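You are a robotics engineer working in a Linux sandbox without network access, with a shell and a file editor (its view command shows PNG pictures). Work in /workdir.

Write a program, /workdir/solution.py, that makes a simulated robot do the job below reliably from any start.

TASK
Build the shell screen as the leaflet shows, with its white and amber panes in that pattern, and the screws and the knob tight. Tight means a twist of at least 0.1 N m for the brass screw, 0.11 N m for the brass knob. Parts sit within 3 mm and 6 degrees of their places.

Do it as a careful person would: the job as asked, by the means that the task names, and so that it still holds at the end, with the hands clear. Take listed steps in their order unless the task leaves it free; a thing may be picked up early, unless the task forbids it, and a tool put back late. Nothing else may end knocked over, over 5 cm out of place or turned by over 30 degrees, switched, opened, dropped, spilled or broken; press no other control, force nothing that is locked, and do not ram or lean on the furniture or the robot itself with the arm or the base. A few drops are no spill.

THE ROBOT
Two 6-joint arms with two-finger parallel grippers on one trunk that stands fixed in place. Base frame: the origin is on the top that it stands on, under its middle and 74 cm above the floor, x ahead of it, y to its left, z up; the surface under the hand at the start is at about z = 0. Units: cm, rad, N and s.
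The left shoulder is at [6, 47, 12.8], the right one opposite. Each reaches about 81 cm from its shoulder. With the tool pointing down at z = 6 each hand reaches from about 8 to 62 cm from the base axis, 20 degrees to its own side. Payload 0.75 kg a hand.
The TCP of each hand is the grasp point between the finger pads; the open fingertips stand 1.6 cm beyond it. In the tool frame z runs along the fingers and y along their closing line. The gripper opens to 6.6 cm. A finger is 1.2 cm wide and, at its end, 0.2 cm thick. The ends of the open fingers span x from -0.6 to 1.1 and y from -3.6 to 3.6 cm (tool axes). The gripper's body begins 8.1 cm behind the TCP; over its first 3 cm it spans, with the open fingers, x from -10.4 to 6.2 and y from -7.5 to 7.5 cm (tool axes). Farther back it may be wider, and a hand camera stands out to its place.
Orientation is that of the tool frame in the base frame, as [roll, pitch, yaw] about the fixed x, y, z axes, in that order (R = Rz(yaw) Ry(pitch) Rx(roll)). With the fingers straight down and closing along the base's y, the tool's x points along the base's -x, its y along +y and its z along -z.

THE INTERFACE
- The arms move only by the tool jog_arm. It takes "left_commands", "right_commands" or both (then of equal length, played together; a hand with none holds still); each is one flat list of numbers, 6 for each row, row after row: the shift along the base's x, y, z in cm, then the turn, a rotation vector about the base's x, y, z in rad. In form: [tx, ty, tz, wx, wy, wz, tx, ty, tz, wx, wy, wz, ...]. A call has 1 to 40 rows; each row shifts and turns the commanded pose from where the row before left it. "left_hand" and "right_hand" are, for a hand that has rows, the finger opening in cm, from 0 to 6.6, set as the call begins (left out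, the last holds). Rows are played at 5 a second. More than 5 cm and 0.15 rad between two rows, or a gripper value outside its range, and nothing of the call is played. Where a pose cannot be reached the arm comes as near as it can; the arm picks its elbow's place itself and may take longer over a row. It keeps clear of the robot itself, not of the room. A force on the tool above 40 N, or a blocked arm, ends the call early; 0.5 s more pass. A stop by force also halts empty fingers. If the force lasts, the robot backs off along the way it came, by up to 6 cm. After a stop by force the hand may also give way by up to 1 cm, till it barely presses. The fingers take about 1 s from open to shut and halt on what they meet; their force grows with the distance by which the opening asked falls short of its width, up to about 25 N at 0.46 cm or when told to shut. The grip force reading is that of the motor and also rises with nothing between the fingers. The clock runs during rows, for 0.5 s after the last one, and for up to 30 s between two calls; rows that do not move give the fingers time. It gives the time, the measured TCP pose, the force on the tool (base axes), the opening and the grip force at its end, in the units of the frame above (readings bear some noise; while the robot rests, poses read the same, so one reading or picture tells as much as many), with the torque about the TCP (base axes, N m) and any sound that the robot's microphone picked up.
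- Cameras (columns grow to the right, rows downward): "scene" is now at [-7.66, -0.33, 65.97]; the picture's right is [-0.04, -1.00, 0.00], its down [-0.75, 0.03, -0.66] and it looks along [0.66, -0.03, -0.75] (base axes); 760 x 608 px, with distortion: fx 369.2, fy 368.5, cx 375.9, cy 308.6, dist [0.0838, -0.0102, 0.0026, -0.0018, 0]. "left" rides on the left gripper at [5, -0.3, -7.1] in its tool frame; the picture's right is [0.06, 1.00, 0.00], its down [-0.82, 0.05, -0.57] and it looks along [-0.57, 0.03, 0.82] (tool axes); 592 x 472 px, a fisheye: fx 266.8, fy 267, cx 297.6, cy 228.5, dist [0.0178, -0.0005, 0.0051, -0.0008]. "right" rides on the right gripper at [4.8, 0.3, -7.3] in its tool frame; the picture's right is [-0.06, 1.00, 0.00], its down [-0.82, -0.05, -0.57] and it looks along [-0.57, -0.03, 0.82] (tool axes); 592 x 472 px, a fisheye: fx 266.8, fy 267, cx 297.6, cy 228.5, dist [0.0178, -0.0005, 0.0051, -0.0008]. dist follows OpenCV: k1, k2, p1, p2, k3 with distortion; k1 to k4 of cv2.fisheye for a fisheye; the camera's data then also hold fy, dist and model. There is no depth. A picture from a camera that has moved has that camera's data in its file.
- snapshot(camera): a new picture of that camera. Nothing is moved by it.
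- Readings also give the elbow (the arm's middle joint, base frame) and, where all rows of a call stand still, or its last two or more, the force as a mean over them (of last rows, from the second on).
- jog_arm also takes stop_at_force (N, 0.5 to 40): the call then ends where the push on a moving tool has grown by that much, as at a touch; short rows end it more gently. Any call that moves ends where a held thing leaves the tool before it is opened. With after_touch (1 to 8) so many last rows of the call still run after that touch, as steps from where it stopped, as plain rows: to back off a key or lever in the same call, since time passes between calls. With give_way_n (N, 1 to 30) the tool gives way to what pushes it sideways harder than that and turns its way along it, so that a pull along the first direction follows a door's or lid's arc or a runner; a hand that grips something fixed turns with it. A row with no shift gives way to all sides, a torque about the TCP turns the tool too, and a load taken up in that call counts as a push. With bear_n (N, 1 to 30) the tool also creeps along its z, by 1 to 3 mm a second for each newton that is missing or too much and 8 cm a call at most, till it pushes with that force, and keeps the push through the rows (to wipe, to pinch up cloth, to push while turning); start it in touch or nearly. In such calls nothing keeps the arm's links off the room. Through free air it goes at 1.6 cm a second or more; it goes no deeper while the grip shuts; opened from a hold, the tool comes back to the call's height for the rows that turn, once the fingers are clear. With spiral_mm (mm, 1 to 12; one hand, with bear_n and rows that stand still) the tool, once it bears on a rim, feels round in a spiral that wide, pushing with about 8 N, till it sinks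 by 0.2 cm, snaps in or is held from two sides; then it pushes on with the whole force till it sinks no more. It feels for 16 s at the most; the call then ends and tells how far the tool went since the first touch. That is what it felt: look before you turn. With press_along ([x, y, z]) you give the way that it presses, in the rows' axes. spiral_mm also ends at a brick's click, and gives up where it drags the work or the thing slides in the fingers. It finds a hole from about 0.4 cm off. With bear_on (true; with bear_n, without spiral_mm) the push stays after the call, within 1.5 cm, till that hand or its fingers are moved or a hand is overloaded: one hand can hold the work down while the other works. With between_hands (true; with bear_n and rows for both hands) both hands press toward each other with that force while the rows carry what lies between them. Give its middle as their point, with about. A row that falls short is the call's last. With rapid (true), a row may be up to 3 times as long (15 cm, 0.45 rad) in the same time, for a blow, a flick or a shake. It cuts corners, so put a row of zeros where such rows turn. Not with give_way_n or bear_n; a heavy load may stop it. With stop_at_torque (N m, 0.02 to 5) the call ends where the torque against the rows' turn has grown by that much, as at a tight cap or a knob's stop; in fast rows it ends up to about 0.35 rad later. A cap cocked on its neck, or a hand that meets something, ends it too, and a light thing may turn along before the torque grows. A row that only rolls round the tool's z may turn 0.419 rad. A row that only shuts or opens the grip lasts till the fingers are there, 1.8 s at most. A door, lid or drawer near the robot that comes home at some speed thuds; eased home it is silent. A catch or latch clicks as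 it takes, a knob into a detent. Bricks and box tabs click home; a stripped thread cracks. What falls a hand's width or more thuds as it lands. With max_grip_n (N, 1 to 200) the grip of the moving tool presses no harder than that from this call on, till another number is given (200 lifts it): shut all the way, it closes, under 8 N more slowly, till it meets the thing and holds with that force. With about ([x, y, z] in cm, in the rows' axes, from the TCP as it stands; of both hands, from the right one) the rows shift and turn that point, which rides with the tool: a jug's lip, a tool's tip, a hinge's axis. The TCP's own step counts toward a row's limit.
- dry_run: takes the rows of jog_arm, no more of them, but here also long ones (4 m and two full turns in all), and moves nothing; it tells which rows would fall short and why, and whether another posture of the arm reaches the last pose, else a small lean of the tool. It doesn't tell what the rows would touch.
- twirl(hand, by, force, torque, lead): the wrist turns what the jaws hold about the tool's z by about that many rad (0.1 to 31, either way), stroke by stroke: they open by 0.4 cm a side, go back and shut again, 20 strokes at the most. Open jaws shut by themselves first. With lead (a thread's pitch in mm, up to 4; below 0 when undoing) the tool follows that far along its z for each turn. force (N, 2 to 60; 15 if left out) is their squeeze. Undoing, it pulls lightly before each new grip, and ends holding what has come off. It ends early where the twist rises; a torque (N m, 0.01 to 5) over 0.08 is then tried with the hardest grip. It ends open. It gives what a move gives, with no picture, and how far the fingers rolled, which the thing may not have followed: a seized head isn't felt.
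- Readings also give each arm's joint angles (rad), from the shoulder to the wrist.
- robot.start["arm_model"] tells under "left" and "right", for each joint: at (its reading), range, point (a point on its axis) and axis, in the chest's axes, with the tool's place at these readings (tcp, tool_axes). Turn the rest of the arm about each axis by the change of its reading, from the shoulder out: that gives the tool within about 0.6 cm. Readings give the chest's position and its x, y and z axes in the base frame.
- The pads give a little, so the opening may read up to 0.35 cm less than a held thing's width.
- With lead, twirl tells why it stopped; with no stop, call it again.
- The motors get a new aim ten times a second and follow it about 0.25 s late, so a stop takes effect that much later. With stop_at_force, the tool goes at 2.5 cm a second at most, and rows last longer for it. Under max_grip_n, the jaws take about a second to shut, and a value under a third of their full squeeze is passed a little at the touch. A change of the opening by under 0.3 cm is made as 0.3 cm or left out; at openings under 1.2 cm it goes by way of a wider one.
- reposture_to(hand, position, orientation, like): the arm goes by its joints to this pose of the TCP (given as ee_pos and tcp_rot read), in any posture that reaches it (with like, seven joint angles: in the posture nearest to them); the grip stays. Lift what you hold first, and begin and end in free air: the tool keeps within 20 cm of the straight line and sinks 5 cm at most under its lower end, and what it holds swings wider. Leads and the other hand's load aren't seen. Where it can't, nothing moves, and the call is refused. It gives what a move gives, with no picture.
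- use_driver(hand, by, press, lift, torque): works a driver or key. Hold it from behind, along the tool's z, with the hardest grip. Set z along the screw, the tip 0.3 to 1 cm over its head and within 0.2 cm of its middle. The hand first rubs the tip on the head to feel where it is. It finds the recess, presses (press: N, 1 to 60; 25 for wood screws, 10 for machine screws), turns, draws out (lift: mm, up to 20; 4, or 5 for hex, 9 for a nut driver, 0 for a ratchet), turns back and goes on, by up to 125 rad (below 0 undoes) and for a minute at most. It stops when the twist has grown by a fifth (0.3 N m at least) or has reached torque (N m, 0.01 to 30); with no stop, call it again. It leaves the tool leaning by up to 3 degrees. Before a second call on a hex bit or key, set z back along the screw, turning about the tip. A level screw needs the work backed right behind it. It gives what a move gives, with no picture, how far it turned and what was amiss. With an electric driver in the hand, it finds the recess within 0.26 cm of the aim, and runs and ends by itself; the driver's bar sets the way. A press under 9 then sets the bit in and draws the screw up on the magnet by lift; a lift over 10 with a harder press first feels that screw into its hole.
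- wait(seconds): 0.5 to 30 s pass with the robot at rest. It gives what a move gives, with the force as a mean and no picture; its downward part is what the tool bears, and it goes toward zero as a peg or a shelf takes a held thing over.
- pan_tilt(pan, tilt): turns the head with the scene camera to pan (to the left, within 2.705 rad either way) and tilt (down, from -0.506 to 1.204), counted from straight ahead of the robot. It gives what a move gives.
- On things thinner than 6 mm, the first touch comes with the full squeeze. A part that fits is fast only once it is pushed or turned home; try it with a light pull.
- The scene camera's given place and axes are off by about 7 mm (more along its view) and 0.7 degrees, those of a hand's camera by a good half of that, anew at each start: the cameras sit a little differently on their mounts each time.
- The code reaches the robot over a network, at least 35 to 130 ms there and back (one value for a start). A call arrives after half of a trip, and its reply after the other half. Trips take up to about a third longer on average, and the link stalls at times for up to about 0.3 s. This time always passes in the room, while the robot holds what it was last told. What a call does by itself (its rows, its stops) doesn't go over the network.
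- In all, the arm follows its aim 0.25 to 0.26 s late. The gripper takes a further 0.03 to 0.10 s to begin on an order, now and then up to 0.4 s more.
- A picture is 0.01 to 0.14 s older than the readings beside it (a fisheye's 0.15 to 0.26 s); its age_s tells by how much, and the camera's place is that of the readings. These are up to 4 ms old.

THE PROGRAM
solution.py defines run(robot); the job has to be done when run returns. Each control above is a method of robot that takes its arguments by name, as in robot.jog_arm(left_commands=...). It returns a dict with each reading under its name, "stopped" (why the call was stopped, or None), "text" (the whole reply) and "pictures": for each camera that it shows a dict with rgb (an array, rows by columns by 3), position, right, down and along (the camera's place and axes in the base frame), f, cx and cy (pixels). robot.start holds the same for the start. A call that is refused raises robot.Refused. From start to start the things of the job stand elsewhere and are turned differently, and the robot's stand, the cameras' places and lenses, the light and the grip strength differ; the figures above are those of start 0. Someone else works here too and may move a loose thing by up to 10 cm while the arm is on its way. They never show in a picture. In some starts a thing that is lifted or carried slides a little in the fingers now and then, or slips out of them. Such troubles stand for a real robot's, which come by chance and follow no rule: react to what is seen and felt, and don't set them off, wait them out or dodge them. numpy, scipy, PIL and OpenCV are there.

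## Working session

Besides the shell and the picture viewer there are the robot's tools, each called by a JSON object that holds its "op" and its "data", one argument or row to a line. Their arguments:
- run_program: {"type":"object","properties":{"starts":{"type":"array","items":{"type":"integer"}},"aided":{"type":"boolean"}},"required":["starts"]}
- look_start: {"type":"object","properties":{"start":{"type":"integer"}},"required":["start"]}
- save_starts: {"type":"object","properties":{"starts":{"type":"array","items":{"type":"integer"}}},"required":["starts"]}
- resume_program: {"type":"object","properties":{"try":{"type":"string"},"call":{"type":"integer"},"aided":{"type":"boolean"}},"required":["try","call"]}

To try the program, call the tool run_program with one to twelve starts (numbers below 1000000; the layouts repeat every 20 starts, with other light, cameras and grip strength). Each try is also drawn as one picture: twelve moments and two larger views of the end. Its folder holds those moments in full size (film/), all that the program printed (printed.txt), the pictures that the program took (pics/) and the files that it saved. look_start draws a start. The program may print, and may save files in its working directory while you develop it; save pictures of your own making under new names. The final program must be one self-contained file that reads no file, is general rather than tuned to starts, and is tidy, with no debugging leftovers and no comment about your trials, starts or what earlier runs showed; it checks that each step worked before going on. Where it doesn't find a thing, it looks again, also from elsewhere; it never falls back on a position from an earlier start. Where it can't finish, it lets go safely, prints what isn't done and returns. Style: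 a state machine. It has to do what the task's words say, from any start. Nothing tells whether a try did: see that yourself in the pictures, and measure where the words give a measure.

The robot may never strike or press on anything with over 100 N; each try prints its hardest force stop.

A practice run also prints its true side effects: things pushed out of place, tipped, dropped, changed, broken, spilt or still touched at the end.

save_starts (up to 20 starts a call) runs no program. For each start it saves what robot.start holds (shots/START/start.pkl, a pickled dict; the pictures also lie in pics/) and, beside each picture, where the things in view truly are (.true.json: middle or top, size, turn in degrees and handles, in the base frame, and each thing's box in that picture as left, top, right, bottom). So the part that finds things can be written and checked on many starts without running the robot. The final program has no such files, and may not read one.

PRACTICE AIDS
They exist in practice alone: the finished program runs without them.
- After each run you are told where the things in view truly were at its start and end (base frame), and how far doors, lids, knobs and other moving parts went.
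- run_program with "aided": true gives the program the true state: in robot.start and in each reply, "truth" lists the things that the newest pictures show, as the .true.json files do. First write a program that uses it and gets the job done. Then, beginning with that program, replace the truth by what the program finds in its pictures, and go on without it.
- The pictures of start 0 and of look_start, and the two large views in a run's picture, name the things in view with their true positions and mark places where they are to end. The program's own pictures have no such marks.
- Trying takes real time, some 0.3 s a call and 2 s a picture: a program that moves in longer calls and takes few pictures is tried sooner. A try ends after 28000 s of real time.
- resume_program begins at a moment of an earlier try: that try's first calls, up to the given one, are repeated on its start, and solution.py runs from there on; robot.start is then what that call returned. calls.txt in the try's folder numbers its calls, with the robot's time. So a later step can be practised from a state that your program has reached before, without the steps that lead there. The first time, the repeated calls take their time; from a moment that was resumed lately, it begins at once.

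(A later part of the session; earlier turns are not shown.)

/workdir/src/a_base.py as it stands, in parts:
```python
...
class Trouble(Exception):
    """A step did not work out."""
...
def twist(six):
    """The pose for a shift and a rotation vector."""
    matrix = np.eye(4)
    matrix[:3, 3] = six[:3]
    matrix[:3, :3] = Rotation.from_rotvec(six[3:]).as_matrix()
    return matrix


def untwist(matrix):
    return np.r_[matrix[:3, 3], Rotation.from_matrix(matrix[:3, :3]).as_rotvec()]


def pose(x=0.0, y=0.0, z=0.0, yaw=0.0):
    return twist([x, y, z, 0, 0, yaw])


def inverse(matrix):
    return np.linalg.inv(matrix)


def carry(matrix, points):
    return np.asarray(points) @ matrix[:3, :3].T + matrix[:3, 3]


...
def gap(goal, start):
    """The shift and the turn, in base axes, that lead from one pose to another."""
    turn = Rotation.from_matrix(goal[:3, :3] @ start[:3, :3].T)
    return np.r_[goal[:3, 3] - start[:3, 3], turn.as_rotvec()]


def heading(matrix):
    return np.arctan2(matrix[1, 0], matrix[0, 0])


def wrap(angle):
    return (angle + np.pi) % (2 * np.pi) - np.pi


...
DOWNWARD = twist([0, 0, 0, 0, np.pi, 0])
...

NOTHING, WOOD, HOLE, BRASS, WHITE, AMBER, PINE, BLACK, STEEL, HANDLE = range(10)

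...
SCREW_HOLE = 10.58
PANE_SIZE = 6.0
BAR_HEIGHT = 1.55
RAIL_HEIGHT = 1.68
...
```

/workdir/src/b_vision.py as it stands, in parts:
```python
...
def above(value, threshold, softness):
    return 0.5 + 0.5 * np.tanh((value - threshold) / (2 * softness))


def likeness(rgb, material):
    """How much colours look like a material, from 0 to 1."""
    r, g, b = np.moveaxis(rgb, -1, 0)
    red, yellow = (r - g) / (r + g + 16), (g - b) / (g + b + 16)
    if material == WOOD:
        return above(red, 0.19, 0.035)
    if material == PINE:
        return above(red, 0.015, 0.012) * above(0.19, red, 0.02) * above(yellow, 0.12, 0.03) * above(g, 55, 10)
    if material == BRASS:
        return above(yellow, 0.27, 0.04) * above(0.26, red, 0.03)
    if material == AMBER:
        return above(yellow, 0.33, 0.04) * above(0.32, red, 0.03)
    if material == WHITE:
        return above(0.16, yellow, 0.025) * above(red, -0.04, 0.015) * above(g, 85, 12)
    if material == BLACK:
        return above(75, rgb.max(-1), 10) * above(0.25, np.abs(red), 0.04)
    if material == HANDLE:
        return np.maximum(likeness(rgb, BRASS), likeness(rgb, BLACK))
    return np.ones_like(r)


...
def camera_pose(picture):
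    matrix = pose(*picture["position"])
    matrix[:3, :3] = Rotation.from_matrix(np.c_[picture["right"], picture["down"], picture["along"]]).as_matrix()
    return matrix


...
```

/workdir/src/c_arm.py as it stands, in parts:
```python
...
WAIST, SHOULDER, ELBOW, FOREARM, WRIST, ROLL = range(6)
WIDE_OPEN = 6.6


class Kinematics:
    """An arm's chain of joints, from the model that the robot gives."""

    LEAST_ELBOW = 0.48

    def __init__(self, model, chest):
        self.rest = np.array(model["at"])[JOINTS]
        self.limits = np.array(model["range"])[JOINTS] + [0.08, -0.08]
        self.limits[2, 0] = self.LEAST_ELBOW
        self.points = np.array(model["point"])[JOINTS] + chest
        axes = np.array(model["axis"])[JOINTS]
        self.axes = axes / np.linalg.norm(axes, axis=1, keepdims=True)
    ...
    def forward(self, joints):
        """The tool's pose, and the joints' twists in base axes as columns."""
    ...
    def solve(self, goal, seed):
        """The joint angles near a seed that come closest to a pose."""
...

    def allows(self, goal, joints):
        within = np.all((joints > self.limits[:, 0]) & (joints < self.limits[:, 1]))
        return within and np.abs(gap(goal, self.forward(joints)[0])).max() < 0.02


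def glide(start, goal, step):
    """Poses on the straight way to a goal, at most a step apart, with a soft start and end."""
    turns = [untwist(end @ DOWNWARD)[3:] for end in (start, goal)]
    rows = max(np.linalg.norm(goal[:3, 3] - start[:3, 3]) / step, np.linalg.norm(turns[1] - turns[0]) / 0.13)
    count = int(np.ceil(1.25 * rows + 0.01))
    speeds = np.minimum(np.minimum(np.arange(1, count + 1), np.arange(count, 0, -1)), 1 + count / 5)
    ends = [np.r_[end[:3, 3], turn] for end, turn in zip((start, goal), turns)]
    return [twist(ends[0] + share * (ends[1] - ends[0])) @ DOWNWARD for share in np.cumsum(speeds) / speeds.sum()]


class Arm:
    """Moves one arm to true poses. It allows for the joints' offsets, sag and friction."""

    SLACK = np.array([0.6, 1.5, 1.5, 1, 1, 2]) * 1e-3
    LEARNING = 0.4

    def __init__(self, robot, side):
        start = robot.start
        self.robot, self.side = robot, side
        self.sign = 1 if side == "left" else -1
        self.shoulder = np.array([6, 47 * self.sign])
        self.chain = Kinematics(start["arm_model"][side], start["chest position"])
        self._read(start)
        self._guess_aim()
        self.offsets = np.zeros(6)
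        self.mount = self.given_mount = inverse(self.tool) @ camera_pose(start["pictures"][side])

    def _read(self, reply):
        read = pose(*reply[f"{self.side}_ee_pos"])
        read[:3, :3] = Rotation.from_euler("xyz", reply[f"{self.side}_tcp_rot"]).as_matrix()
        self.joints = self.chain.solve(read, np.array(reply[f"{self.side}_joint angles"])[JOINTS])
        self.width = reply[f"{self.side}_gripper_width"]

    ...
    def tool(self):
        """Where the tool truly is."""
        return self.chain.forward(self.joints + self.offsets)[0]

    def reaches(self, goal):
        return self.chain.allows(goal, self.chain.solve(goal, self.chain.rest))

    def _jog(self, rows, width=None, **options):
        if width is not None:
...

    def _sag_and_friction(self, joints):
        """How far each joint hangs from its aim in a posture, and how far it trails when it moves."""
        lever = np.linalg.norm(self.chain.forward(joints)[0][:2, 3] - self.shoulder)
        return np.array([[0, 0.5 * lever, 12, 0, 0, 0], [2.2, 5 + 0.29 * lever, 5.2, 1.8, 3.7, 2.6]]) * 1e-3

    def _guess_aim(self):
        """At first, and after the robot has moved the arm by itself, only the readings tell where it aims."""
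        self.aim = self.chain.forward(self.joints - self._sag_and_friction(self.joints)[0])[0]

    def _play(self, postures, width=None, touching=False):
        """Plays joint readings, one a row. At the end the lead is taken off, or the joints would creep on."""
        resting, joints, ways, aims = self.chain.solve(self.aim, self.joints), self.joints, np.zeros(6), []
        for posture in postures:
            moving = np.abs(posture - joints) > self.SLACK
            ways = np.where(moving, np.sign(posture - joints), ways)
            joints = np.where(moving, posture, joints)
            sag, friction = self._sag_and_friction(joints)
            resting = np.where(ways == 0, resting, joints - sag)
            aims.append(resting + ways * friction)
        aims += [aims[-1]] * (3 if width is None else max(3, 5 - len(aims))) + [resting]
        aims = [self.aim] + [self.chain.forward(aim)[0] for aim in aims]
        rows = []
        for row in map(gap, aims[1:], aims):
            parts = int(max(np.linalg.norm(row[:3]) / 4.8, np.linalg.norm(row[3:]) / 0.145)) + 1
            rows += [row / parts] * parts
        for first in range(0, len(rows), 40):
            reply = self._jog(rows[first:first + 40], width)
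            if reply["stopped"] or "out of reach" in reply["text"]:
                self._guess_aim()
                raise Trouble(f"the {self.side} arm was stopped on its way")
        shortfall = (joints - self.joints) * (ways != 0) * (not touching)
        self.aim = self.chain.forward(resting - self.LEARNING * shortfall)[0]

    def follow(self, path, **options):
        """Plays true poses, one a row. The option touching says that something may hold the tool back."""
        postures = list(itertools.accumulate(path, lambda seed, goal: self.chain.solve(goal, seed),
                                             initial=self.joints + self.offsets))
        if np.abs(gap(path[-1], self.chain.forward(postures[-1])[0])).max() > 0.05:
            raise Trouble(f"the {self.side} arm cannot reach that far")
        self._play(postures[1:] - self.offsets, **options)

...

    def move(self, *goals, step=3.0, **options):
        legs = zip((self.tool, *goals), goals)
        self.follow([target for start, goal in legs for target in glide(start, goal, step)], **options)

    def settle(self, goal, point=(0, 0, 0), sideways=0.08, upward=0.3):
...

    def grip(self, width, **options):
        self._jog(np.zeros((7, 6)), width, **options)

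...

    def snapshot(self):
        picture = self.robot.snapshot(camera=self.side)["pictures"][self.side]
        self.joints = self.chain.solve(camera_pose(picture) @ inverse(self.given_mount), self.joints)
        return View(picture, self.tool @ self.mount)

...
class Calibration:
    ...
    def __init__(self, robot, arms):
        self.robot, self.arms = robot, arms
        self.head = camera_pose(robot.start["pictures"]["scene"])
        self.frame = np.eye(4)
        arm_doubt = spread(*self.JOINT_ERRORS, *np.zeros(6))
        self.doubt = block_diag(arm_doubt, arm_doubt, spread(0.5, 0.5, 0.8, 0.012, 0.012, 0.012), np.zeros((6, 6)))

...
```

```bash
cd /workdir && cp -r src tmp/src_ctx5 && grep -h "STOP" runs/025_start0/printed.txt | cut -c1-500 | head -3; cat src/t_search.py src/t_tow.py; python3 - <<'E'
s=open('/workdir/src/c_arm.py').read()
s=s.replace("WIDE_OPEN = 6.6\n","WIDE_OPEN = 6.6\nFULL_GRIP = 200\nROLL_RANGE = 2.85\n")
s=s.replace("LEAST_ELBOW = 0.48","LEAST_ELBOW = 0.33")
s=s.replace('''    def allows(self, goal, joints):
        within = np.all((joints > self.limits[:, 0]) & (joints < self.limits[:, 1]))
''','''    def reaches(self, goal):
        joints = wrap(self.solve(goal, self.rest))
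        within = np.all((joints > self.limits[:, 0]) & (joints < self.limits[:, 1]))
''')
a=s.index('def glide('); b=s.index('class Arm:')
s=s[:a]+s[b:]
a=s.index('        self._read(start)\n'); b=s.index('    def _read(')
s=s[:a]+'''        self._read(start)
        self.aim = self.chain.forward(self.joints - self._sag_and_friction(self.joints)[0])[0]
        self.learning = self.LEARNING
        self.offsets = np.zeros(6)
        self.mount = self.given_mount = inverse(self.tool) @ camera_pose(start["pictures"][side])

'''+s[b:]
a=s.index('    def reaches(self, goal):\n        return self.chain'); b=s.index('    def _sag_and_friction')
s=s[:a]+'''    def bearing(self, place):
        """The direction from the shoulder to a place."""
        return np.arctan2(*(place[:2, 3] - self.shoulder)[::-1])

    def leaning(self, goal, point=(0, 0, 0)):
        """A pose, leant outwards about a point of the tool as far as it takes to come within reach."""
        pivot = pose(*carry(goal, point), self.bearing(goal))
        leant = (pivot @ twist([0, 0, 0, 0, -lean, 0]) @ inverse(pivot) @ goal for lean in np.arange(0, 0.15, 0.015))
        return next(filter(self.chain.reaches, leant), goal)

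    def _jog(self, aims, width=None, **options):
        """Plays aims, one a row. Tells whether the robot stopped early, and so aims at where it is."""
        rows = list(map(gap, aims, [self.aim, *aims]))
        if width is not None:
            options[f"{self.side}_hand"] = float(width)
        reply = self.robot.jog_arm(**{f"{self.side}_commands": np.ravel(rows).tolist()}, **options)
        self._read(reply)
        self.aim = aims[-1]
        if reply["stopped"]:
            self.aim, self.learning = self.chain.forward(self.joints)[0], 1
        if "out of reach" in reply["text"]:
            self.learning = 1
            raise Trouble(f"the {self.side} arm fell short")
        return reply["stopped"]

'''+s[b:]
a=s.index('    def _guess_aim'); b=s.index('    def _play')
s=s[:a]+s[b:]
a=s.index('        rows = []\n'); b=s.index('    def follow')
s=s[:a]+'''        rows = []
        for start, row in zip(aims, map(gap, aims[1:], aims)):
            parts = int(max(np.linalg.norm(row[:3]) / 4.8, np.linalg.norm(row[3:]) / 0.145)) + 1
            rows += [nudged(start, row * (part + 1) / parts) for part in range(parts)]
        for first in range(0, len(rows), 40):
            if why := self._jog(rows[first:first + 40], width):
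                raise Trouble(f"the {self.side} arm was stopped: {why}")
        if not touching:
            self.offset_aim(resting, (joints - self.joints) * (ways != 0))

'''+s[b:]
s=s.replace('''        if not touching:
            self.offset_aim(resting, (joints - self.joints) * (ways != 0))
''','''        if not touching:
            self.aim = self.chain.forward(resting - self.learning * (joints - self.joints) * (ways != 0))[0]
            self.learning = self.LEARNING
''')
s=s.replace('''    def move(self, *goals, step=3.0, **options):
        legs = zip((self.tool, *goals), goals)
        self.follow([target for start, goal in legs for target in glide(start, goal, step)], **options)
''','''    def _glide(self, start, goal, step):
        """Poses on the straight way to a goal, with a soft start and end. The wrist never winds up."""
        first, last = (np.r_[end[:3, 3], untwist(pose(yaw=-self.bearing(end)) @ end @ DOWNWARD)[3:]]
                       for end in (start, goal))
        turn = max(np.linalg.norm((last - first)[3:]), np.linalg.norm(gap(goal, start)[3:]))
        count = int(np.ceil(1.25 * max(np.linalg.norm((last - first)[:3]) / step, turn / 0.13) + 0.01))
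        speeds = np.minimum(np.minimum(np.arange(1, count + 1), np.arange(count, 0, -1)), 1 + count / 5)
        for six in first + np.outer(np.cumsum(speeds) / speeds.sum(), last - first):
            yield pose(*six[:3], self.bearing(twist(six))) @ twist([0, 0, 0, *six[3:]]) @ DOWNWARD

    def move(self, *goals, step=3.0, **options):
        legs = zip((self.tool, *goals), goals)
        self.follow([target for start, goal in legs for target in self._glide(start, goal, step)], **options)
''')
a=s.index('    def grip('); b=s.index('    def snapshot')
s=s[:a]+'''    def grip(self, width, force=FULL_GRIP):
        self._jog([self.aim] * 7, width, max_grip_n=force)

    def roll(self, to, step, point=(0, 0, 0), **options):
        """Rolls the wrist to an angle, about a point of the tool. Tells whether a twist stopped it."""
        angles = np.linspace(0, to - self.joints[ROLL], min(40, int(abs(to - self.joints[ROLL]) / step) + 1) + 1)
        why = self._jog([self.aim @ pose(*point, angle) @ inverse(pose(*point)) for angle in angles[1:]], **options)
        if why and "torque" not in why:
            raise Trouble(f"the {self.side} arm was stopped: {why}")
        return bool(why)

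'''+s[b:]
s=s.replace('''        self.robot, self.arms = robot, arms
''','''        self.robot, self.arms = robot, arms
        for arm in arms.values():
            arm.offsets, arm.mount = np.zeros(6), arm.given_mount
''')
open('/workdir/src/c_arm.py','w').write(s)
s=open('/workdir/src/a_base.py').read()
s=s.replace('''def heading(matrix):''','''def nudged(matrix, six):
    """A pose after a shift and a turn in base axes."""
    return pose(*matrix[:3, 3]) @ twist(six) @ pose(*-matrix[:3, 3]) @ matrix


def heading(matrix):''')
s=s.replace("PANE_SIZE = 6.0\n","")
s=s.replace("STEEL, HANDLE = range(10)","STEEL, HANDLE, TABLE = range(11)")
open('/workdir/src/a_base.py','w').write(s)
s=open('/workdir/src/b_vision.py').read()
s=s.replace('''    if material == HANDLE:''','''    if material == TABLE:
        return above(-0.05, red, 0.01)
    if material == HANDLE:''')
open('/workdir/src/b_vision.py','w').write(s)
E
grep -h -o "out of reach.\{0,200\}" runs/*/printed.txt | head -3
```

```text
   #703 jog_arm STOP stopped in row 16 (right hand): the torque grew by the amount asked; the commanded pose is now the measured one stopped in row 16 (right hand): the torque grew by the amount asked; the commanded pose is now the measured one
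import pickle,json,time,sys
exec(open('a_base.py').read()+open('b_vision.py').read())
np.set_printoptions(precision=2,suppress=True,linewidth=200)
slots=[pose(0,4*(i-2.5)) for i in range(6)]
K={'screen frame':(Footprint(24.5,9.2,2.9,WOOD),0,Shape(FRAME),(10,50,-20,20),1),
'top rail':(Footprint(24.1,2.5,1.7,WOOD),.4,Shape(RAIL),(10,52,-50,-8),1),
'cross bar':(Footprint(5.4,1.4,1.55,WOOD),.4,Shape(BAR),(10,52,-50,-8),3),
'brass knob':(Footprint(2.4,2.4,2.0,BRASS),.4,Shape(KNOB),(10,52,-50,-8),1),
'brass screw':(Footprint(6.6,2.8,.9,PINE),.4,Shape(BLOCK+both_ends(moved(SCREW,pose(1.745)))),(10,52,-50,-8),1),
'grooved post':(Footprint(3.7,4,1.9,PINE),.4,Shape(HOLDER+moved(POST,pose(z=.08))),(10,52,8,50),2),
'pane':(Footprint(7.85,23.2,1.5,PINE),.4,Shape(RACK,[p for s in slots for p in moved(pane(HOLE),s)]),(10,52,8,50),1)}
for n,(fp,z,sh,area,cnt) in K.items():
  if len(sys.argv)>1 and n not in sys.argv[1:]: continue
  print(n); t0=time.time()
  for k in range(20):
    s=pickle.load(open(f'../shots/{k}/start.pkl','rb')); tr=json.load(open(f'../shots/{k}/pics/000_scene.true.json'))['things']
    p=s['pictures']['scene']; v=View(p,camera_pose(p))
    X=np.array([t['centre'][:2] for t in tr if n in t['name']])
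    if n in('pane','brass screw'): X=X.mean(0,keepdims=True)
    o=[]
    for c in search(v,fp,z,area,cnt+2):
        f=fit(v,sh,c,spread(.4,.4,.3,.012,.012,.06 if fp.length<10 else .03))
        d=np.linalg.norm(X-f.pose[:2,3],axis=1).min(); o.append(f'{d:5.1f}/{f.score:.2f}')
    print(k,*o,end=' | ' if k%4<3 else '\n')
  print(time.time()-t0)
import pickle,json,sys,types
exec(''.join(open('/workdir/src/'+f).read() for f in ['a_base.py','b_vision.py','c_arm.py','d_job.py']))
np.set_printoptions(precision=1,suppress=True,linewidth=200)
C=np.array([(x,y,0) for x in np.linspace(-12.5,12.5,11) for y in (-5,5)])
for k in range(20):
    s=pickle.load(open(f'/workdir/shots/{k}/start.pkl','rb')); tr=json.load(open(f'/workdir/shots/{k}/pics/000_scene.true.json'))['things']
    job=Job(types.SimpleNamespace(start=s)); f=tr[0]
    job.world.frame=pose(*f['centre'][:2],0,np.radians(f['yaw']))
    out=[]; G=lambda n:[pose(*t['centre'][:2],0,np.radians(t['yaw'])) for t in tr if n in t['name']]
    rail=G('rail')[0]; posts=sorted(G('post'),key=lambda p:p[0,3]); lt=pose(*(posts[0][:2,3]+posts[1][:2,3])/2,0,heading(posts[0])+np.pi/2)
    def clear(F):
        p=carry(F,C); a=carry(inverse(rail),p); b=carry(inverse(lt),p)
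        return np.maximum(a[:,1]-4,abs(a[:,0])-14).min(), np.maximum(-b[:,1]-4.5,abs(b[:,0])-14).min()
    out.append(str(np.array(clear(job.world.frame))))
    def tow(post,goal):
        F=job.world.frame; plans = [(arm, hand(post, 0, TOW_HEIGHT, 0, tilt), hand(post - 15 * tilt, 0, 20, 0, 1.6 * tilt)) for tilt in (0, 0.15, 0.3) for arm in job.arms.values()]; arm, grip, over = max(plans, key=lambda plan: len(job.tow_reach(plan[0], post, goal, plan[1:]))); path=tow_path(F,post,goal); n=len(job.tow_reach(arm,post,goal,(grip,over)))-1
        job.world.frame=path[n-1]
        out.append(f"{post:.0f}:{arm.side[0]} y{np.degrees(heading(F)):.0f} t{np.arccos(-grip[2,2]):.1f} {n}/{len(path)} ->{np.degrees(heading(job.world.frame)):.0f}")
    job.tow=tow
    try:
        for d in (0,5):
            job.done=d; job.park(); out.append('|')
    except Trouble as e: out.append(str(e))
    print(k,*out)
```

```bash
cd /workdir && ls && wc -l src/* && cat src/a_base.py
```

```text
build.py
pics
runs
shots
solution.py
src
start0
tmp
  225 src/a_base.py
  261 src/b_vision.py
  320 src/c_arm.py
  393 src/d_job.py
   54 src/dev.py
   25 src/t_search.py
   24 src/t_tow.py
   38 src/x1.py
   49 src/x2.py
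   55 src/x3.py
   27 src/x4.py
   96 src/x5.py
 1567 total
"""Builds the shell screen: posts, lower panes, cross bars, upper panes, rail, screws, knob.

The head camera finds each thing roughly. The hand cameras then fit its edges to a model, both
where it lies and in the fingers. Sightings of the frame keep the arms calibrated. A state machine
(class Job) takes the parts through the leaflet's order and checks each step.

Units are cm and rad. A pose is a 4 x 4 matrix, in the base frame unless said otherwise.
"""
import itertools
from collections import namedtuple
from enum import Enum

import cv2
import numpy as np
from scipy.linalg import block_diag
from scipy.spatial import ConvexHull
from scipy.spatial.transform import Rotation


class Trouble(Exception):
    """A step did not work out."""


# ---------------------------------------------------------------------------------------------
# Rigid motions
# ---------------------------------------------------------------------------------------------

def twist(six):
    """The pose for a shift and a rotation vector."""
    matrix = np.eye(4)
    matrix[:3, 3] = six[:3]
    matrix[:3, :3] = Rotation.from_rotvec(six[3:]).as_matrix()
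    return matrix


def untwist(matrix):
    return np.r_[matrix[:3, 3], Rotation.from_matrix(matrix[:3, :3]).as_rotvec()]


def pose(x=0.0, y=0.0, z=0.0, yaw=0.0):
    return twist([x, y, z, 0, 0, yaw])


def inverse(matrix):
    return np.linalg.inv(matrix)


def carry(matrix, points):
    return np.asarray(points) @ matrix[:3, :3].T + matrix[:3, 3]


def adjoint(matrix):
    """Maps a small twist in a pose's own axes to the same motion in its parent's axes."""
    turn = matrix[:3, :3]
    return np.block([[turn, np.cross(matrix[:3, 3], turn.T).T], [np.zeros((3, 3)), turn]])


def gap(goal, start):
    """The shift and the turn, in base axes, that lead from one pose to another."""
    turn = Rotation.from_matrix(goal[:3, :3] @ start[:3, :3].T)
    return np.r_[goal[:3, 3] - start[:3, 3], turn.as_rotvec()]


def nudged(matrix, six):
    """A pose after a shift and a turn in base axes."""
    return pose(*matrix[:3, 3]) @ twist(six) @ pose(*-matrix[:3, 3]) @ matrix


def heading(matrix):
    return np.arctan2(matrix[1, 0], matrix[0, 0])


def wrap(angle):
    return (angle + np.pi) % (2 * np.pi) - np.pi


def direction(angle):
    return np.array([np.cos(angle), np.sin(angle)])


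def spread(*sigmas):
    return np.diag(np.square(sigmas))


def raised(matrix, height):
    return pose(z=height) @ matrix


HALF_TURN = pose(yaw=np.pi)
DOWNWARD = twist([0, 0, 0, 0, np.pi, 0])


def hand(x=0.0, y=0.0, z=0.0, yaw=0.0, tilt=0.0):
    """A tool pose with the fingers down. The camera looks towards yaw; tilt swings them that way."""
    return pose(x, y, z, yaw) @ twist([0, 0, 0, 0, -tilt, 0]) @ DOWNWARD


# ---------------------------------------------------------------------------------------------
# Models of the things, as convex pieces. The origin is under the middle, x runs lengthwise.
# ---------------------------------------------------------------------------------------------

NOTHING, WOOD, HOLE, BRASS, WHITE, AMBER, PINE, BLACK, STEEL, HANDLE, TABLE = range(11)

TRAY_FLOOR = 0.4
BASE_TOP = 2.91
POST_TOP = 16.8
POST_LENGTH = 15.7
TENON = 1.81
BAY = 6.74
END_POST = 10.4
SCREW_HOLE = 10.58
BAR_HEIGHT = 1.55
RAIL_HEIGHT = 1.68
STUD_TOP = 2.85
SHANK = 1.56


def box(x0, x1, y0, y1, z0, z1, material=WOOD):
    return np.array(list(itertools.product((x0, x1), (y0, y1), (z0, z1))), float), material


def slab(half_x, half_y, z0, z1, material=WOOD):
    return box(-half_x, half_x, -half_y, half_y, z0, z1, material)


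def rod(x, profile, material):
    """An upright round piece; the profile lists radius and height."""
    angles = np.arange(20) * np.pi / 10
    return np.array([(x + r * np.cos(a), r * np.sin(a), z) for r, z in profile for a in angles]), material


def cheeks(x0, x1, z0, z1):
    """The two walls of a groove with its flared mouth."""
    outline = ((0.8, z0), (0.16, z0), (0.16, z1 - 1.0), (0.54, z1), (0.8, z1))
    return [(np.array([(x, side * y, z) for x in (x0, x1) for y, z in outline]), WOOD) for side in (1, -1)]


def moved(pieces, matrix):
    return [(carry(matrix, corners), material) for corners, material in pieces]


def both_ends(pieces):
    return pieces + moved(pieces, HALF_TURN)


def pane(material):
    outline = ((2.8, 0.0), (3.0, 0.2), (3.0, 5.8), (2.8, 6.0))
    return [(np.array([(s * x, y, z) for s in (1, -1) for y in (-0.125, 0.125) for x, z in outline]), material)]


FRAME = [slab(12.14, 4.4, 0.79, BASE_TOP), slab(12.5, 5.0, 0.22, 0.79)] + both_ends(
    [box(9.82, 11.41, -0.8, 0.8, BASE_TOP, POST_TOP), *cheeks(9.36, 9.82, BASE_TOP, POST_TOP),
     box(2.89, 3.85, -0.82, 0.82, BASE_TOP - 0.01, BASE_TOP + 0.002, HOLE),
     rod(SCREW_HOLE, [(0.315, POST_TOP - 0.01), (0.315, POST_TOP + 0.002)], HOLE)])
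POST = [slab(0.3, 0.8, TENON, POST_LENGTH), slab(0.44, 0.76, 0.1, TENON)] + both_ends(
    cheeks(0.3, 0.74, TENON, POST_LENGTH))
BAR = [slab(2.5, 0.575, 0, BAR_HEIGHT)] + both_ends([box(2.5, 2.98, -0.125, 0.125, 0, BAR_HEIGHT)])
RAIL = [slab(12.05, 1.256, 0, RAIL_HEIGHT), rod(0, [(0.28, RAIL_HEIGHT), (0.28, STUD_TOP)], BRASS)] + both_ends(
    [rod(SCREW_HOLE, [(0.34, RAIL_HEIGHT - 0.01), (0.34, RAIL_HEIGHT + 0.002)], HOLE)])
SCREW = [rod(0, [(0.3, 0), (0.3, SHANK)], BRASS), rod(0, [(0.54, SHANK), (0.54, 1.93), (0.4, 2.03)], BRASS)]
KNOB = [rod(0, [(1.28, 0), (1.28, 1.4), (0.95, 1.9), (0.1, 2.8)], BRASS)]
DRIVER = [rod(0, [(0.08, 0), (0.26, 0.3), (0.26, 1.4)], BLACK), rod(0, [(0.26, 1.4), (0.26, 4.25)], STEEL),
          rod(0, [(1.33, 4.25), (1.45, 4.5), (1.36, 5.4)], BRASS),
          rod(0, [(1.36, 5.4), (1.68, 6.43), (1.8, 8.67)], BLACK),
          rod(0, [(1.8, 8.67), (1.5, 9.15), (0.7, 9.5)], BRASS)]
HOLDER = [slab(1.81, 2.01, 0, 1.93, PINE)]
RACK = [slab(11.6, 3.925, 0, 1.53, PINE)]
BLOCK = [slab(3.31, 1.42, 0, 0.88, PINE)]

# One finger in the tool frame, y counted from its pad: its outline as the hand camera sees it,
# and hulls of all that it hides.
FINGER_OUTLINE = np.array([(1.66, 1.84, -2.47), (1.19, 0.79, -0.07), (0.89, 0.02, 1.53),
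                           (-0.11, -0.01, 1.45), (-2.1, 0.55, -3.95)])
FINGER_HULLS = [np.r_[FINGER_OUTLINE, [(-2.35, 0.65, -5.0), (1.9, 2.4, -4.5)]],
                np.array([(1.85 + 0.85 * np.cos(a), y, -5.05 + 0.85 * np.sin(a))
                          for a in np.arange(12) * np.pi / 6 for y in (0.75, 3.1)]
                         + list(itertools.product((-1.9, 2.2), (0.77, 3.1), (-5.7, -7.5))))]
FINGERTIP = 1.55


class Shape:
    """Convex pieces with points strewn along their edges. Cover hides edges but offers none."""

    SPACING = 0.08

    def __init__(self, pieces, cover=()):
        self.pieces = pieces
        self.solids = []
        for corners, material in [*pieces, *cover]:
            planes = ConvexHull(corners).equations
            self.solids.append((planes[np.unique(planes.round(5), axis=0, return_index=True)[1]], material))
        strewn = [edge for corners, _ in pieces for edge in self._edges(corners)]
        self.points, self.tangents, self.faces = map(np.concatenate, zip(*strewn))

    def _edges(self, corners):
        hull = ConvexHull(corners)
        normals = hull.equations[:, :3]
        for i, neighbours in enumerate(hull.neighbors):
            for j in neighbours[neighbours > i]:
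                a, b = corners[np.intersect1d(hull.simplices[i], hull.simplices[j])]
                length = np.linalg.norm(b - a)
                if normals[i] @ normals[j] < 0.9999 and length > 0.05:
                    count = max(1, round(length / self.SPACING))
                    yield (a + np.outer((np.arange(count) + 0.5) / count, b - a),
                           np.tile((b - a) / length, (count, 1)), np.tile(normals[[i, j]], (count, 1, 1)))


def cast(origin, rays, bodies):
    """What each ray meets first among bodies (shape, pose): distance, material and normal."""
    count = len(rays)
    distance, materials, normals = np.full(count, 1e3), np.full(count, NOTHING), np.zeros((count, 3))
    for shape, place in bodies:
        start, ways = carry(inverse(place), origin), rays @ place[:3, :3]
        for planes, material in shape.solids:
            slope = ways @ planes[:, :3].T
            slope[np.abs(slope) < 1e-9] = 1e-9
            crossing = -(planes[:, :3] @ start + planes[:, 3]) / slope
            entries = np.where(slope < 0, crossing, -np.inf)
            entry = entries.max(1)
            hit = (entry > 0) & (entry < np.where(slope > 0, crossing, np.inf).min(1)) & (entry < distance - 1e-6)
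            distance[hit], materials[hit] = entry[hit], material
            normals[hit] = planes[entries[hit].argmax(1), :3] @ place[:3, :3].T
    return distance, materials, normals
```

```bash
cd /workdir && cat src/b_vision.py
```

```text
# ---------------------------------------------------------------------------------------------
# Vision
# ---------------------------------------------------------------------------------------------

TABLE_COLOUR = np.array([150, 183, 153], np.float32)

Outline = namedtuple("Outline", "points tangents normals materials upness free")
Fit = namedtuple("Fit", "pose covariance score")
Footprint = namedtuple("Footprint", "length width height material")


def above(value, threshold, softness):
    return 0.5 + 0.5 * np.tanh((value - threshold) / (2 * softness))


def likeness(rgb, material):
    """How much colours look like a material, from 0 to 1."""
    r, g, b = np.moveaxis(rgb, -1, 0)
    red, yellow = (r - g) / (r + g + 16), (g - b) / (g + b + 16)
    if material == WOOD:
        return above(red, 0.19, 0.035)
    if material == PINE:
        return above(red, 0.015, 0.012) * above(0.19, red, 0.02) * above(yellow, 0.12, 0.03) * above(g, 55, 10)
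    if material == BRASS:
        return above(yellow, 0.27, 0.04) * above(0.26, red, 0.03)
    if material == AMBER:
        return above(yellow, 0.33, 0.04) * above(0.32, red, 0.03)
    if material == WHITE:
        return above(0.16, yellow, 0.025) * above(red, -0.04, 0.015) * above(g, 85, 12)
    if material == BLACK:
        return above(75, rgb.max(-1), 10) * above(0.25, np.abs(red), 0.04)
    if material == TABLE:
        return above(-0.05, red, 0.01)
    if material == HANDLE:
        return np.maximum(likeness(rgb, BRASS), likeness(rgb, BLACK))
    return np.ones_like(r)


def sample(image, pixels):
    """An image's values at fractional pixels."""
    flat = pixels.reshape(-1, 2).astype(np.float32)
    rows = np.r_[flat, np.zeros((-len(flat) % 1024, 2), np.float32)].reshape(-1, 1024, 2)
    values = cv2.remap(image, rows, None, cv2.INTER_LINEAR, borderMode=cv2.BORDER_REPLICATE)
    return values.reshape((-1,) + image.shape[2:])[:len(flat)].reshape(pixels.shape[:-1] + image.shape[2:])


def camera_pose(picture):
    matrix = pose(*picture["position"])
    matrix[:3, :3] = Rotation.from_matrix(np.c_[picture["right"], picture["down"], picture["along"]]).as_matrix()
    return matrix


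class View:
    """A picture, balanced on the table's colour, with its lens and its camera's pose."""

    IMAGE_CIRCLE = 292

    def __init__(self, picture, camera):
        self.camera = camera
        self.fisheye = picture["model"] == "fisheye"
        self.focal = np.array([picture["f"], picture["fy"]])
        self.centre = np.array([picture["cx"], picture["cy"]])
        self.distortion = np.array(picture["dist"], float)
        self.rgb = picture["rgb"].astype(np.float32)
        r, g, b = np.moveaxis(self.rgb, -1, 0)
        table = (g > 1.06 * r) & (g < 1.7 * r) & (g > b) & (g > 70)
        if table.mean() > 0.005:
            self.rgb *= TABLE_COLOUR / np.median(self.rgb[table], 0)
        self.hidden = np.pad(np.zeros(np.subtract(r.shape, 12), np.uint8), 6, constant_values=1)
        if self.fisheye:
            rows, columns = np.indices(r.shape)
            self.hidden[np.hypot(columns - self.centre[0], rows - self.centre[1]) > self.IMAGE_CIRCLE] = 1

    def _bend(self, x, y):
        """The lens's distortion of ideal image coordinates."""
        k, r2 = self.distortion, x * x + y * y
        if self.fisheye:
            scale = 1 + r2 * (k[0] + r2 * (k[1] + r2 * (k[2] + r2 * k[3])))
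            return np.stack([x * scale, y * scale], -1)
        scale = 1 + r2 * (k[0] + r2 * (k[1] + r2 * k[4]))
        return np.stack([x * scale + 2 * k[2] * x * y + k[3] * (r2 + 2 * x * x),
                         y * scale + 2 * k[3] * x * y + k[2] * (r2 + 2 * y * y)], -1)

    def project(self, points):
        x, y, z = np.moveaxis(carry(inverse(self.camera), points), -1, 0)
        radius = np.hypot(x, y) + 1e-9
        scale = (np.minimum(np.arctan2(radius, z), 1.6) / radius if self.fisheye
                 else 1 / np.maximum(z, radius / 2))
        return self.centre + self.focal * self._bend(x * scale, y * scale)

    def rays(self, pixels):
        wanted = (pixels - self.centre) / self.focal
        ideal = wanted.copy()
        for _ in range(10):
            ideal += wanted - self._bend(ideal[..., 0], ideal[..., 1])
        radius = np.linalg.norm(ideal, axis=-1, keepdims=True) + 1e-9
        angle = radius if self.fisheye else np.arctan(radius)
        return np.concatenate([ideal / radius * np.sin(angle), np.cos(angle)], -1) @ self.camera[:3, :3].T

    def hide(self, corners, margin=3):
        """Leaves out what lies behind a convex body."""
        shares = np.linspace(0, 1, 6)[:, None, None, None]
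        pixels = self.project((corners[:, None] * shares + corners * (1 - shares)).reshape(-1, 3))
        hull = cv2.convexHull(pixels.round().astype(np.int32))
        cv2.fillConvexPoly(self.hidden, hull, 1)
        cv2.polylines(self.hidden, [hull], True, 1, 2 * margin + 1)

    def shows(self, pixels):
        return sample(self.hidden, pixels) == 0

    def across(self, place, points, tangents):
        """Where edge points appear, and the normals of their edges there."""
        pixels = self.project(carry(place, points))
        along = self.project(carry(place, points + 0.01 * tangents)) - pixels
        return pixels, along[:, ::-1] * [-1, 1] / (np.linalg.norm(along, axis=1, keepdims=True) + 1e-12)

    def sensitivity(self, place, points, normals):
        """How far edge points move across their edges for each part of a twist of the pose."""
        points_here = carry(place, points)
        pixels = self.project(points_here)
        shift = np.stack([((self.project(points_here + 1e-3 * axis) - pixels) * normals).sum(1) / 1e-3
                          for axis in place[:3, :3].T], -1)
        return np.c_[shift, np.cross(points, shift)]


def outline(view, shape, place, others=(), spacing=2.5):
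    """The edge points of a shape that a view shows, with what lies on their two sides."""
    eye = view.camera[:3, 3]
    facing = np.einsum("nij,nj->ni", shape.faces, carry(inverse(place), eye) - shape.points) > 0
    smooth = (shape.faces[:, 0] * shape.faces[:, 1]).sum(1) > 0.8
    pixels, normals = view.across(place, shape.points, shape.tangents)
    index = np.flatnonzero(facing.any(1) & ~(smooth & facing.all(1)))
    steps = np.minimum(np.linalg.norm(np.diff(pixels[index], axis=0, prepend=0), axis=1), spacing)
    index = index[(np.diff(np.cumsum(steps) // spacing, prepend=-1) > 0)]
    index = index[view.shows(pixels[index])]
    probes = pixels[index] + np.array([-0.05, 0.05, -2, 2])[:, None, None] * normals[index]
    depth, materials, faces = (np.reshape(a, (4, len(index)) + a.shape[1:])
                               for a in cast(eye, view.rays(probes.reshape(-1, 2)), [(shape, place), *others]))

    def alike(a, b):
        return (materials[a] == materials[b]) & ((materials[a] == NOTHING) | ((faces[a] * faces[b]).sum(1) > 0.8))

    beyond = depth[:2] - np.linalg.norm(carry(place, shape.points[index]) - eye, axis=1)
    keep = (np.abs(beyond.min(0)) < 0.08) & (~alike(0, 1) | (beyond.max(0) > 1.0))
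    return Outline(shape.points[index][keep], shape.tangents[index][keep], normals[index][keep],
                   materials[:2].T[keep], faces[:2, :, 2].T[keep], (alike(0, 2) & alike(1, 3))[keep])


def silhouettes(view, edges, materials):
    """For each material: its likeness map, the edge points that bound it, and their outward normals."""
    for material in materials:
        inside = edges.materials == material
        bounds = inside.sum(1) == 1
        if bounds.any():
            outward = edges.normals[bounds] * np.where(inside[bounds, :1], 1, -1)
            yield likeness(view.rgb, material), edges.points[bounds], outward


def align_colours(view, groups, guess, covariance):
    """The pose, among random ones about a guess, whose silhouettes suit the colours best."""
    random = np.random.default_rng(0)
    count = sum(len(points) for _, points, _ in groups)
    slopes = np.concatenate([view.sensitivity(guess, points, outward) for _, points, outward in groups])
    prior = np.linalg.inv(covariance)
    tries = np.r_[np.zeros((1, 6)), random.multivariate_normal(np.zeros(6), covariance, 2000)]
    for blur in (5, 3, 2, 1.3):
        turns = Rotation.from_rotvec(tries[:, 3:]).as_matrix().transpose(0, 2, 1)
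        scores = -0.004 * np.einsum("ki,ij,kj->k", tries, prior, tries)
        for image, points, outward in groups:
            soft = cv2.GaussianBlur(image, (0, 0), 0.6 * blur)
            pixels = view.project(carry(guess, points @ turns + tries[:, None, :3]))
            inside, outside = sample(soft, pixels - blur * outward), sample(soft, pixels + blur * outward)
            scores += (inside * (1 - outside)).sum(1) / count
        best = tries[np.argsort(-scores)[:24]]
        scatter = np.linalg.inv(4 * prior + slopes.T @ slopes / count / (0.45 * blur) ** 2)
        tries = np.r_[best, np.repeat(best, 30, 0) + random.multivariate_normal(np.zeros(6), scatter, 720)]
    return guess @ twist(best[0])


def measure_edges(view, edges, place, reach):
    """The picture's edge nearest to each model edge: its pixel, its normal and its quality."""
    pixels, normals = view.across(place, edges.points, edges.tangents)
    offsets = np.arange(-reach - 2, reach + 2.01, 0.5)
    line = pixels[:, None] + offsets[:, None] * normals[:, None]
    colours = np.mean([sample(view.rgb, line + k * normals[:, None, ::-1] * [1, -1]) for k in (-1, 0, 1)], 0)
    sides, offsets = (colours[:, :-8], colours[:, 8:]), offsets[4:-4]
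    contrast = np.linalg.norm(colours[:, 6:-2] - colours[:, 2:-6], axis=2)
    quality = contrast / (contrast + 20)
    for side in (0, 1):
        for material in set(edges.materials[:, side]) - {NOTHING, HOLE}:
            here = edges.materials[:, side] == material
            quality[here] *= 0.15 + 0.85 * likeness(sides[side][here], material)
            here &= edges.materials[:, 1 - side] == NOTHING
            quality[here] *= 1 - 0.7 * likeness(sides[1 - side][here], material)
    light = np.where(edges.materials == HOLE, -2, edges.upness)
    shaded = (edges.materials[:, 0] == edges.materials[:, 1]) | (edges.materials == HOLE).any(1)
    brighter = (shaded * (light[:, 1] - light[:, 0]))[:, None]
    quality *= (np.abs(brighter) < 0.5) | ((sides[1] - sides[0]).sum(2) * brighter > 0)
    peaks = quality[:, 1:-1] * (contrast[:, 1:-1] >= contrast[:, :-2]) * (contrast[:, 1:-1] > contrast[:, 2:])
    best = (peaks * np.exp(-(offsets[1:-1] / reach) ** 2)).argmax(1)
    rows = np.arange(len(best))
    left, middle, right = (contrast[rows, best + k] for k in range(3))
    found = offsets[best + 1] + 0.25 * np.clip((left - right) / np.minimum(left - 2 * middle + right, -1e-6), -1, 1)
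    return pixels + found[:, None] * normals, normals, peaks[rows, best]


def align_edges(view, edges, place, guess, covariance):
    """Refines a pose until its edges lie on the picture's. The score is the share that does."""
    prior = np.linalg.inv(covariance)
    for reach in (4, 3, 2):
        targets, normals, quality = measure_edges(view, edges, place, reach)
        for _ in range(4):
            slopes = view.sensitivity(place, edges.points, normals)
            misses = ((targets - view.project(carry(place, edges.points))) * normals).sum(1)
            weights = quality * np.where(edges.free, 1, 0.3) / (1 + (misses / (0.3 * reach)) ** 2)
            information = prior + slopes.T @ (slopes * weights[:, None])
            pull = slopes.T @ (weights * misses) - prior @ untwist(inverse(guess) @ place)
            place = place @ twist(np.linalg.solve(information, pull))
    telling = np.where(edges.materials[:, 0] != edges.materials[:, 1], 1, 0.2)
    score = np.average((np.abs(misses) < 1) * np.minimum(quality / 0.3, 1), weights=telling)
    return Fit(place, np.linalg.inv(information), score)


def fit(view, shape, guess, covariance, others=()):
    """Fits a shape to a view. The covariance is that of a twist in the guess's own axes."""
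    materials = {material for _, material in shape.pieces} - {HOLE}
    groups = list(silhouettes(view, outline(view, shape, guess, others, spacing=5), materials))
    if sum(len(points) for _, points, _ in groups) < 5:
        return Fit(guess, covariance, 0.0)
    place = align_colours(view, groups, guess, covariance)
    edges = outline(view, shape, place, others)
    if len(edges.points) < 10:
        return Fit(guess, covariance, 0.0)
    return align_edges(view, edges, place, guess, covariance)


def search(view, footprint, floor, area, count):
    """Poses in an area (x0, x1, y0, y1) where a low block may stand, the likeliest first."""
    cell = 0.25
    length, width, height, material = footprint
    x, y = np.meshgrid(np.arange(area[0], area[1], cell), np.arange(area[2], area[3], cell))
    pixels = view.project(np.stack([x, y, np.full_like(x, floor + 0.6 * height)], -1))
    plan = sample(likeness(view.rgb, material), pixels) * view.shows(pixels)
    margin = 0.3 + 0.45 * height
    radius = np.ceil((np.hypot(length, width) / 2 + margin + 1.5) / cell)
    kx, ky = np.meshgrid(*[np.arange(-radius, radius + 1) * cell] * 2)
    yaws, scores = np.radians(np.arange(-90, 90, 4)), []
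    for yaw in yaws:
        outside = np.maximum(np.abs(kx * np.cos(yaw) + ky * np.sin(yaw)) - length / 2,
                             np.abs(ky * np.cos(yaw) - kx * np.sin(yaw)) - width / 2)
        body, ring = above(0, outside, 0.1), above(outside, margin, 0.1) * above(margin + 0.8, outside, 0.1)
        scores.append(cv2.filter2D(plan, -1, body / body.sum() - 1.5 * ring / ring.sum()))
    best, turns = np.max(scores, 0), yaws[np.argmax(scores, 0)]
    found = []
    while len(found) < count and best.max() > 0.15:
        peak = np.unravel_index(best.argmax(), best.shape)
        found.append(pose(x[peak], y[peak], floor, turns[peak]))
        best[np.hypot(x - x[peak], y - y[peak]) < max(length, width) / 2 + 0.5] = 0
    return found
```

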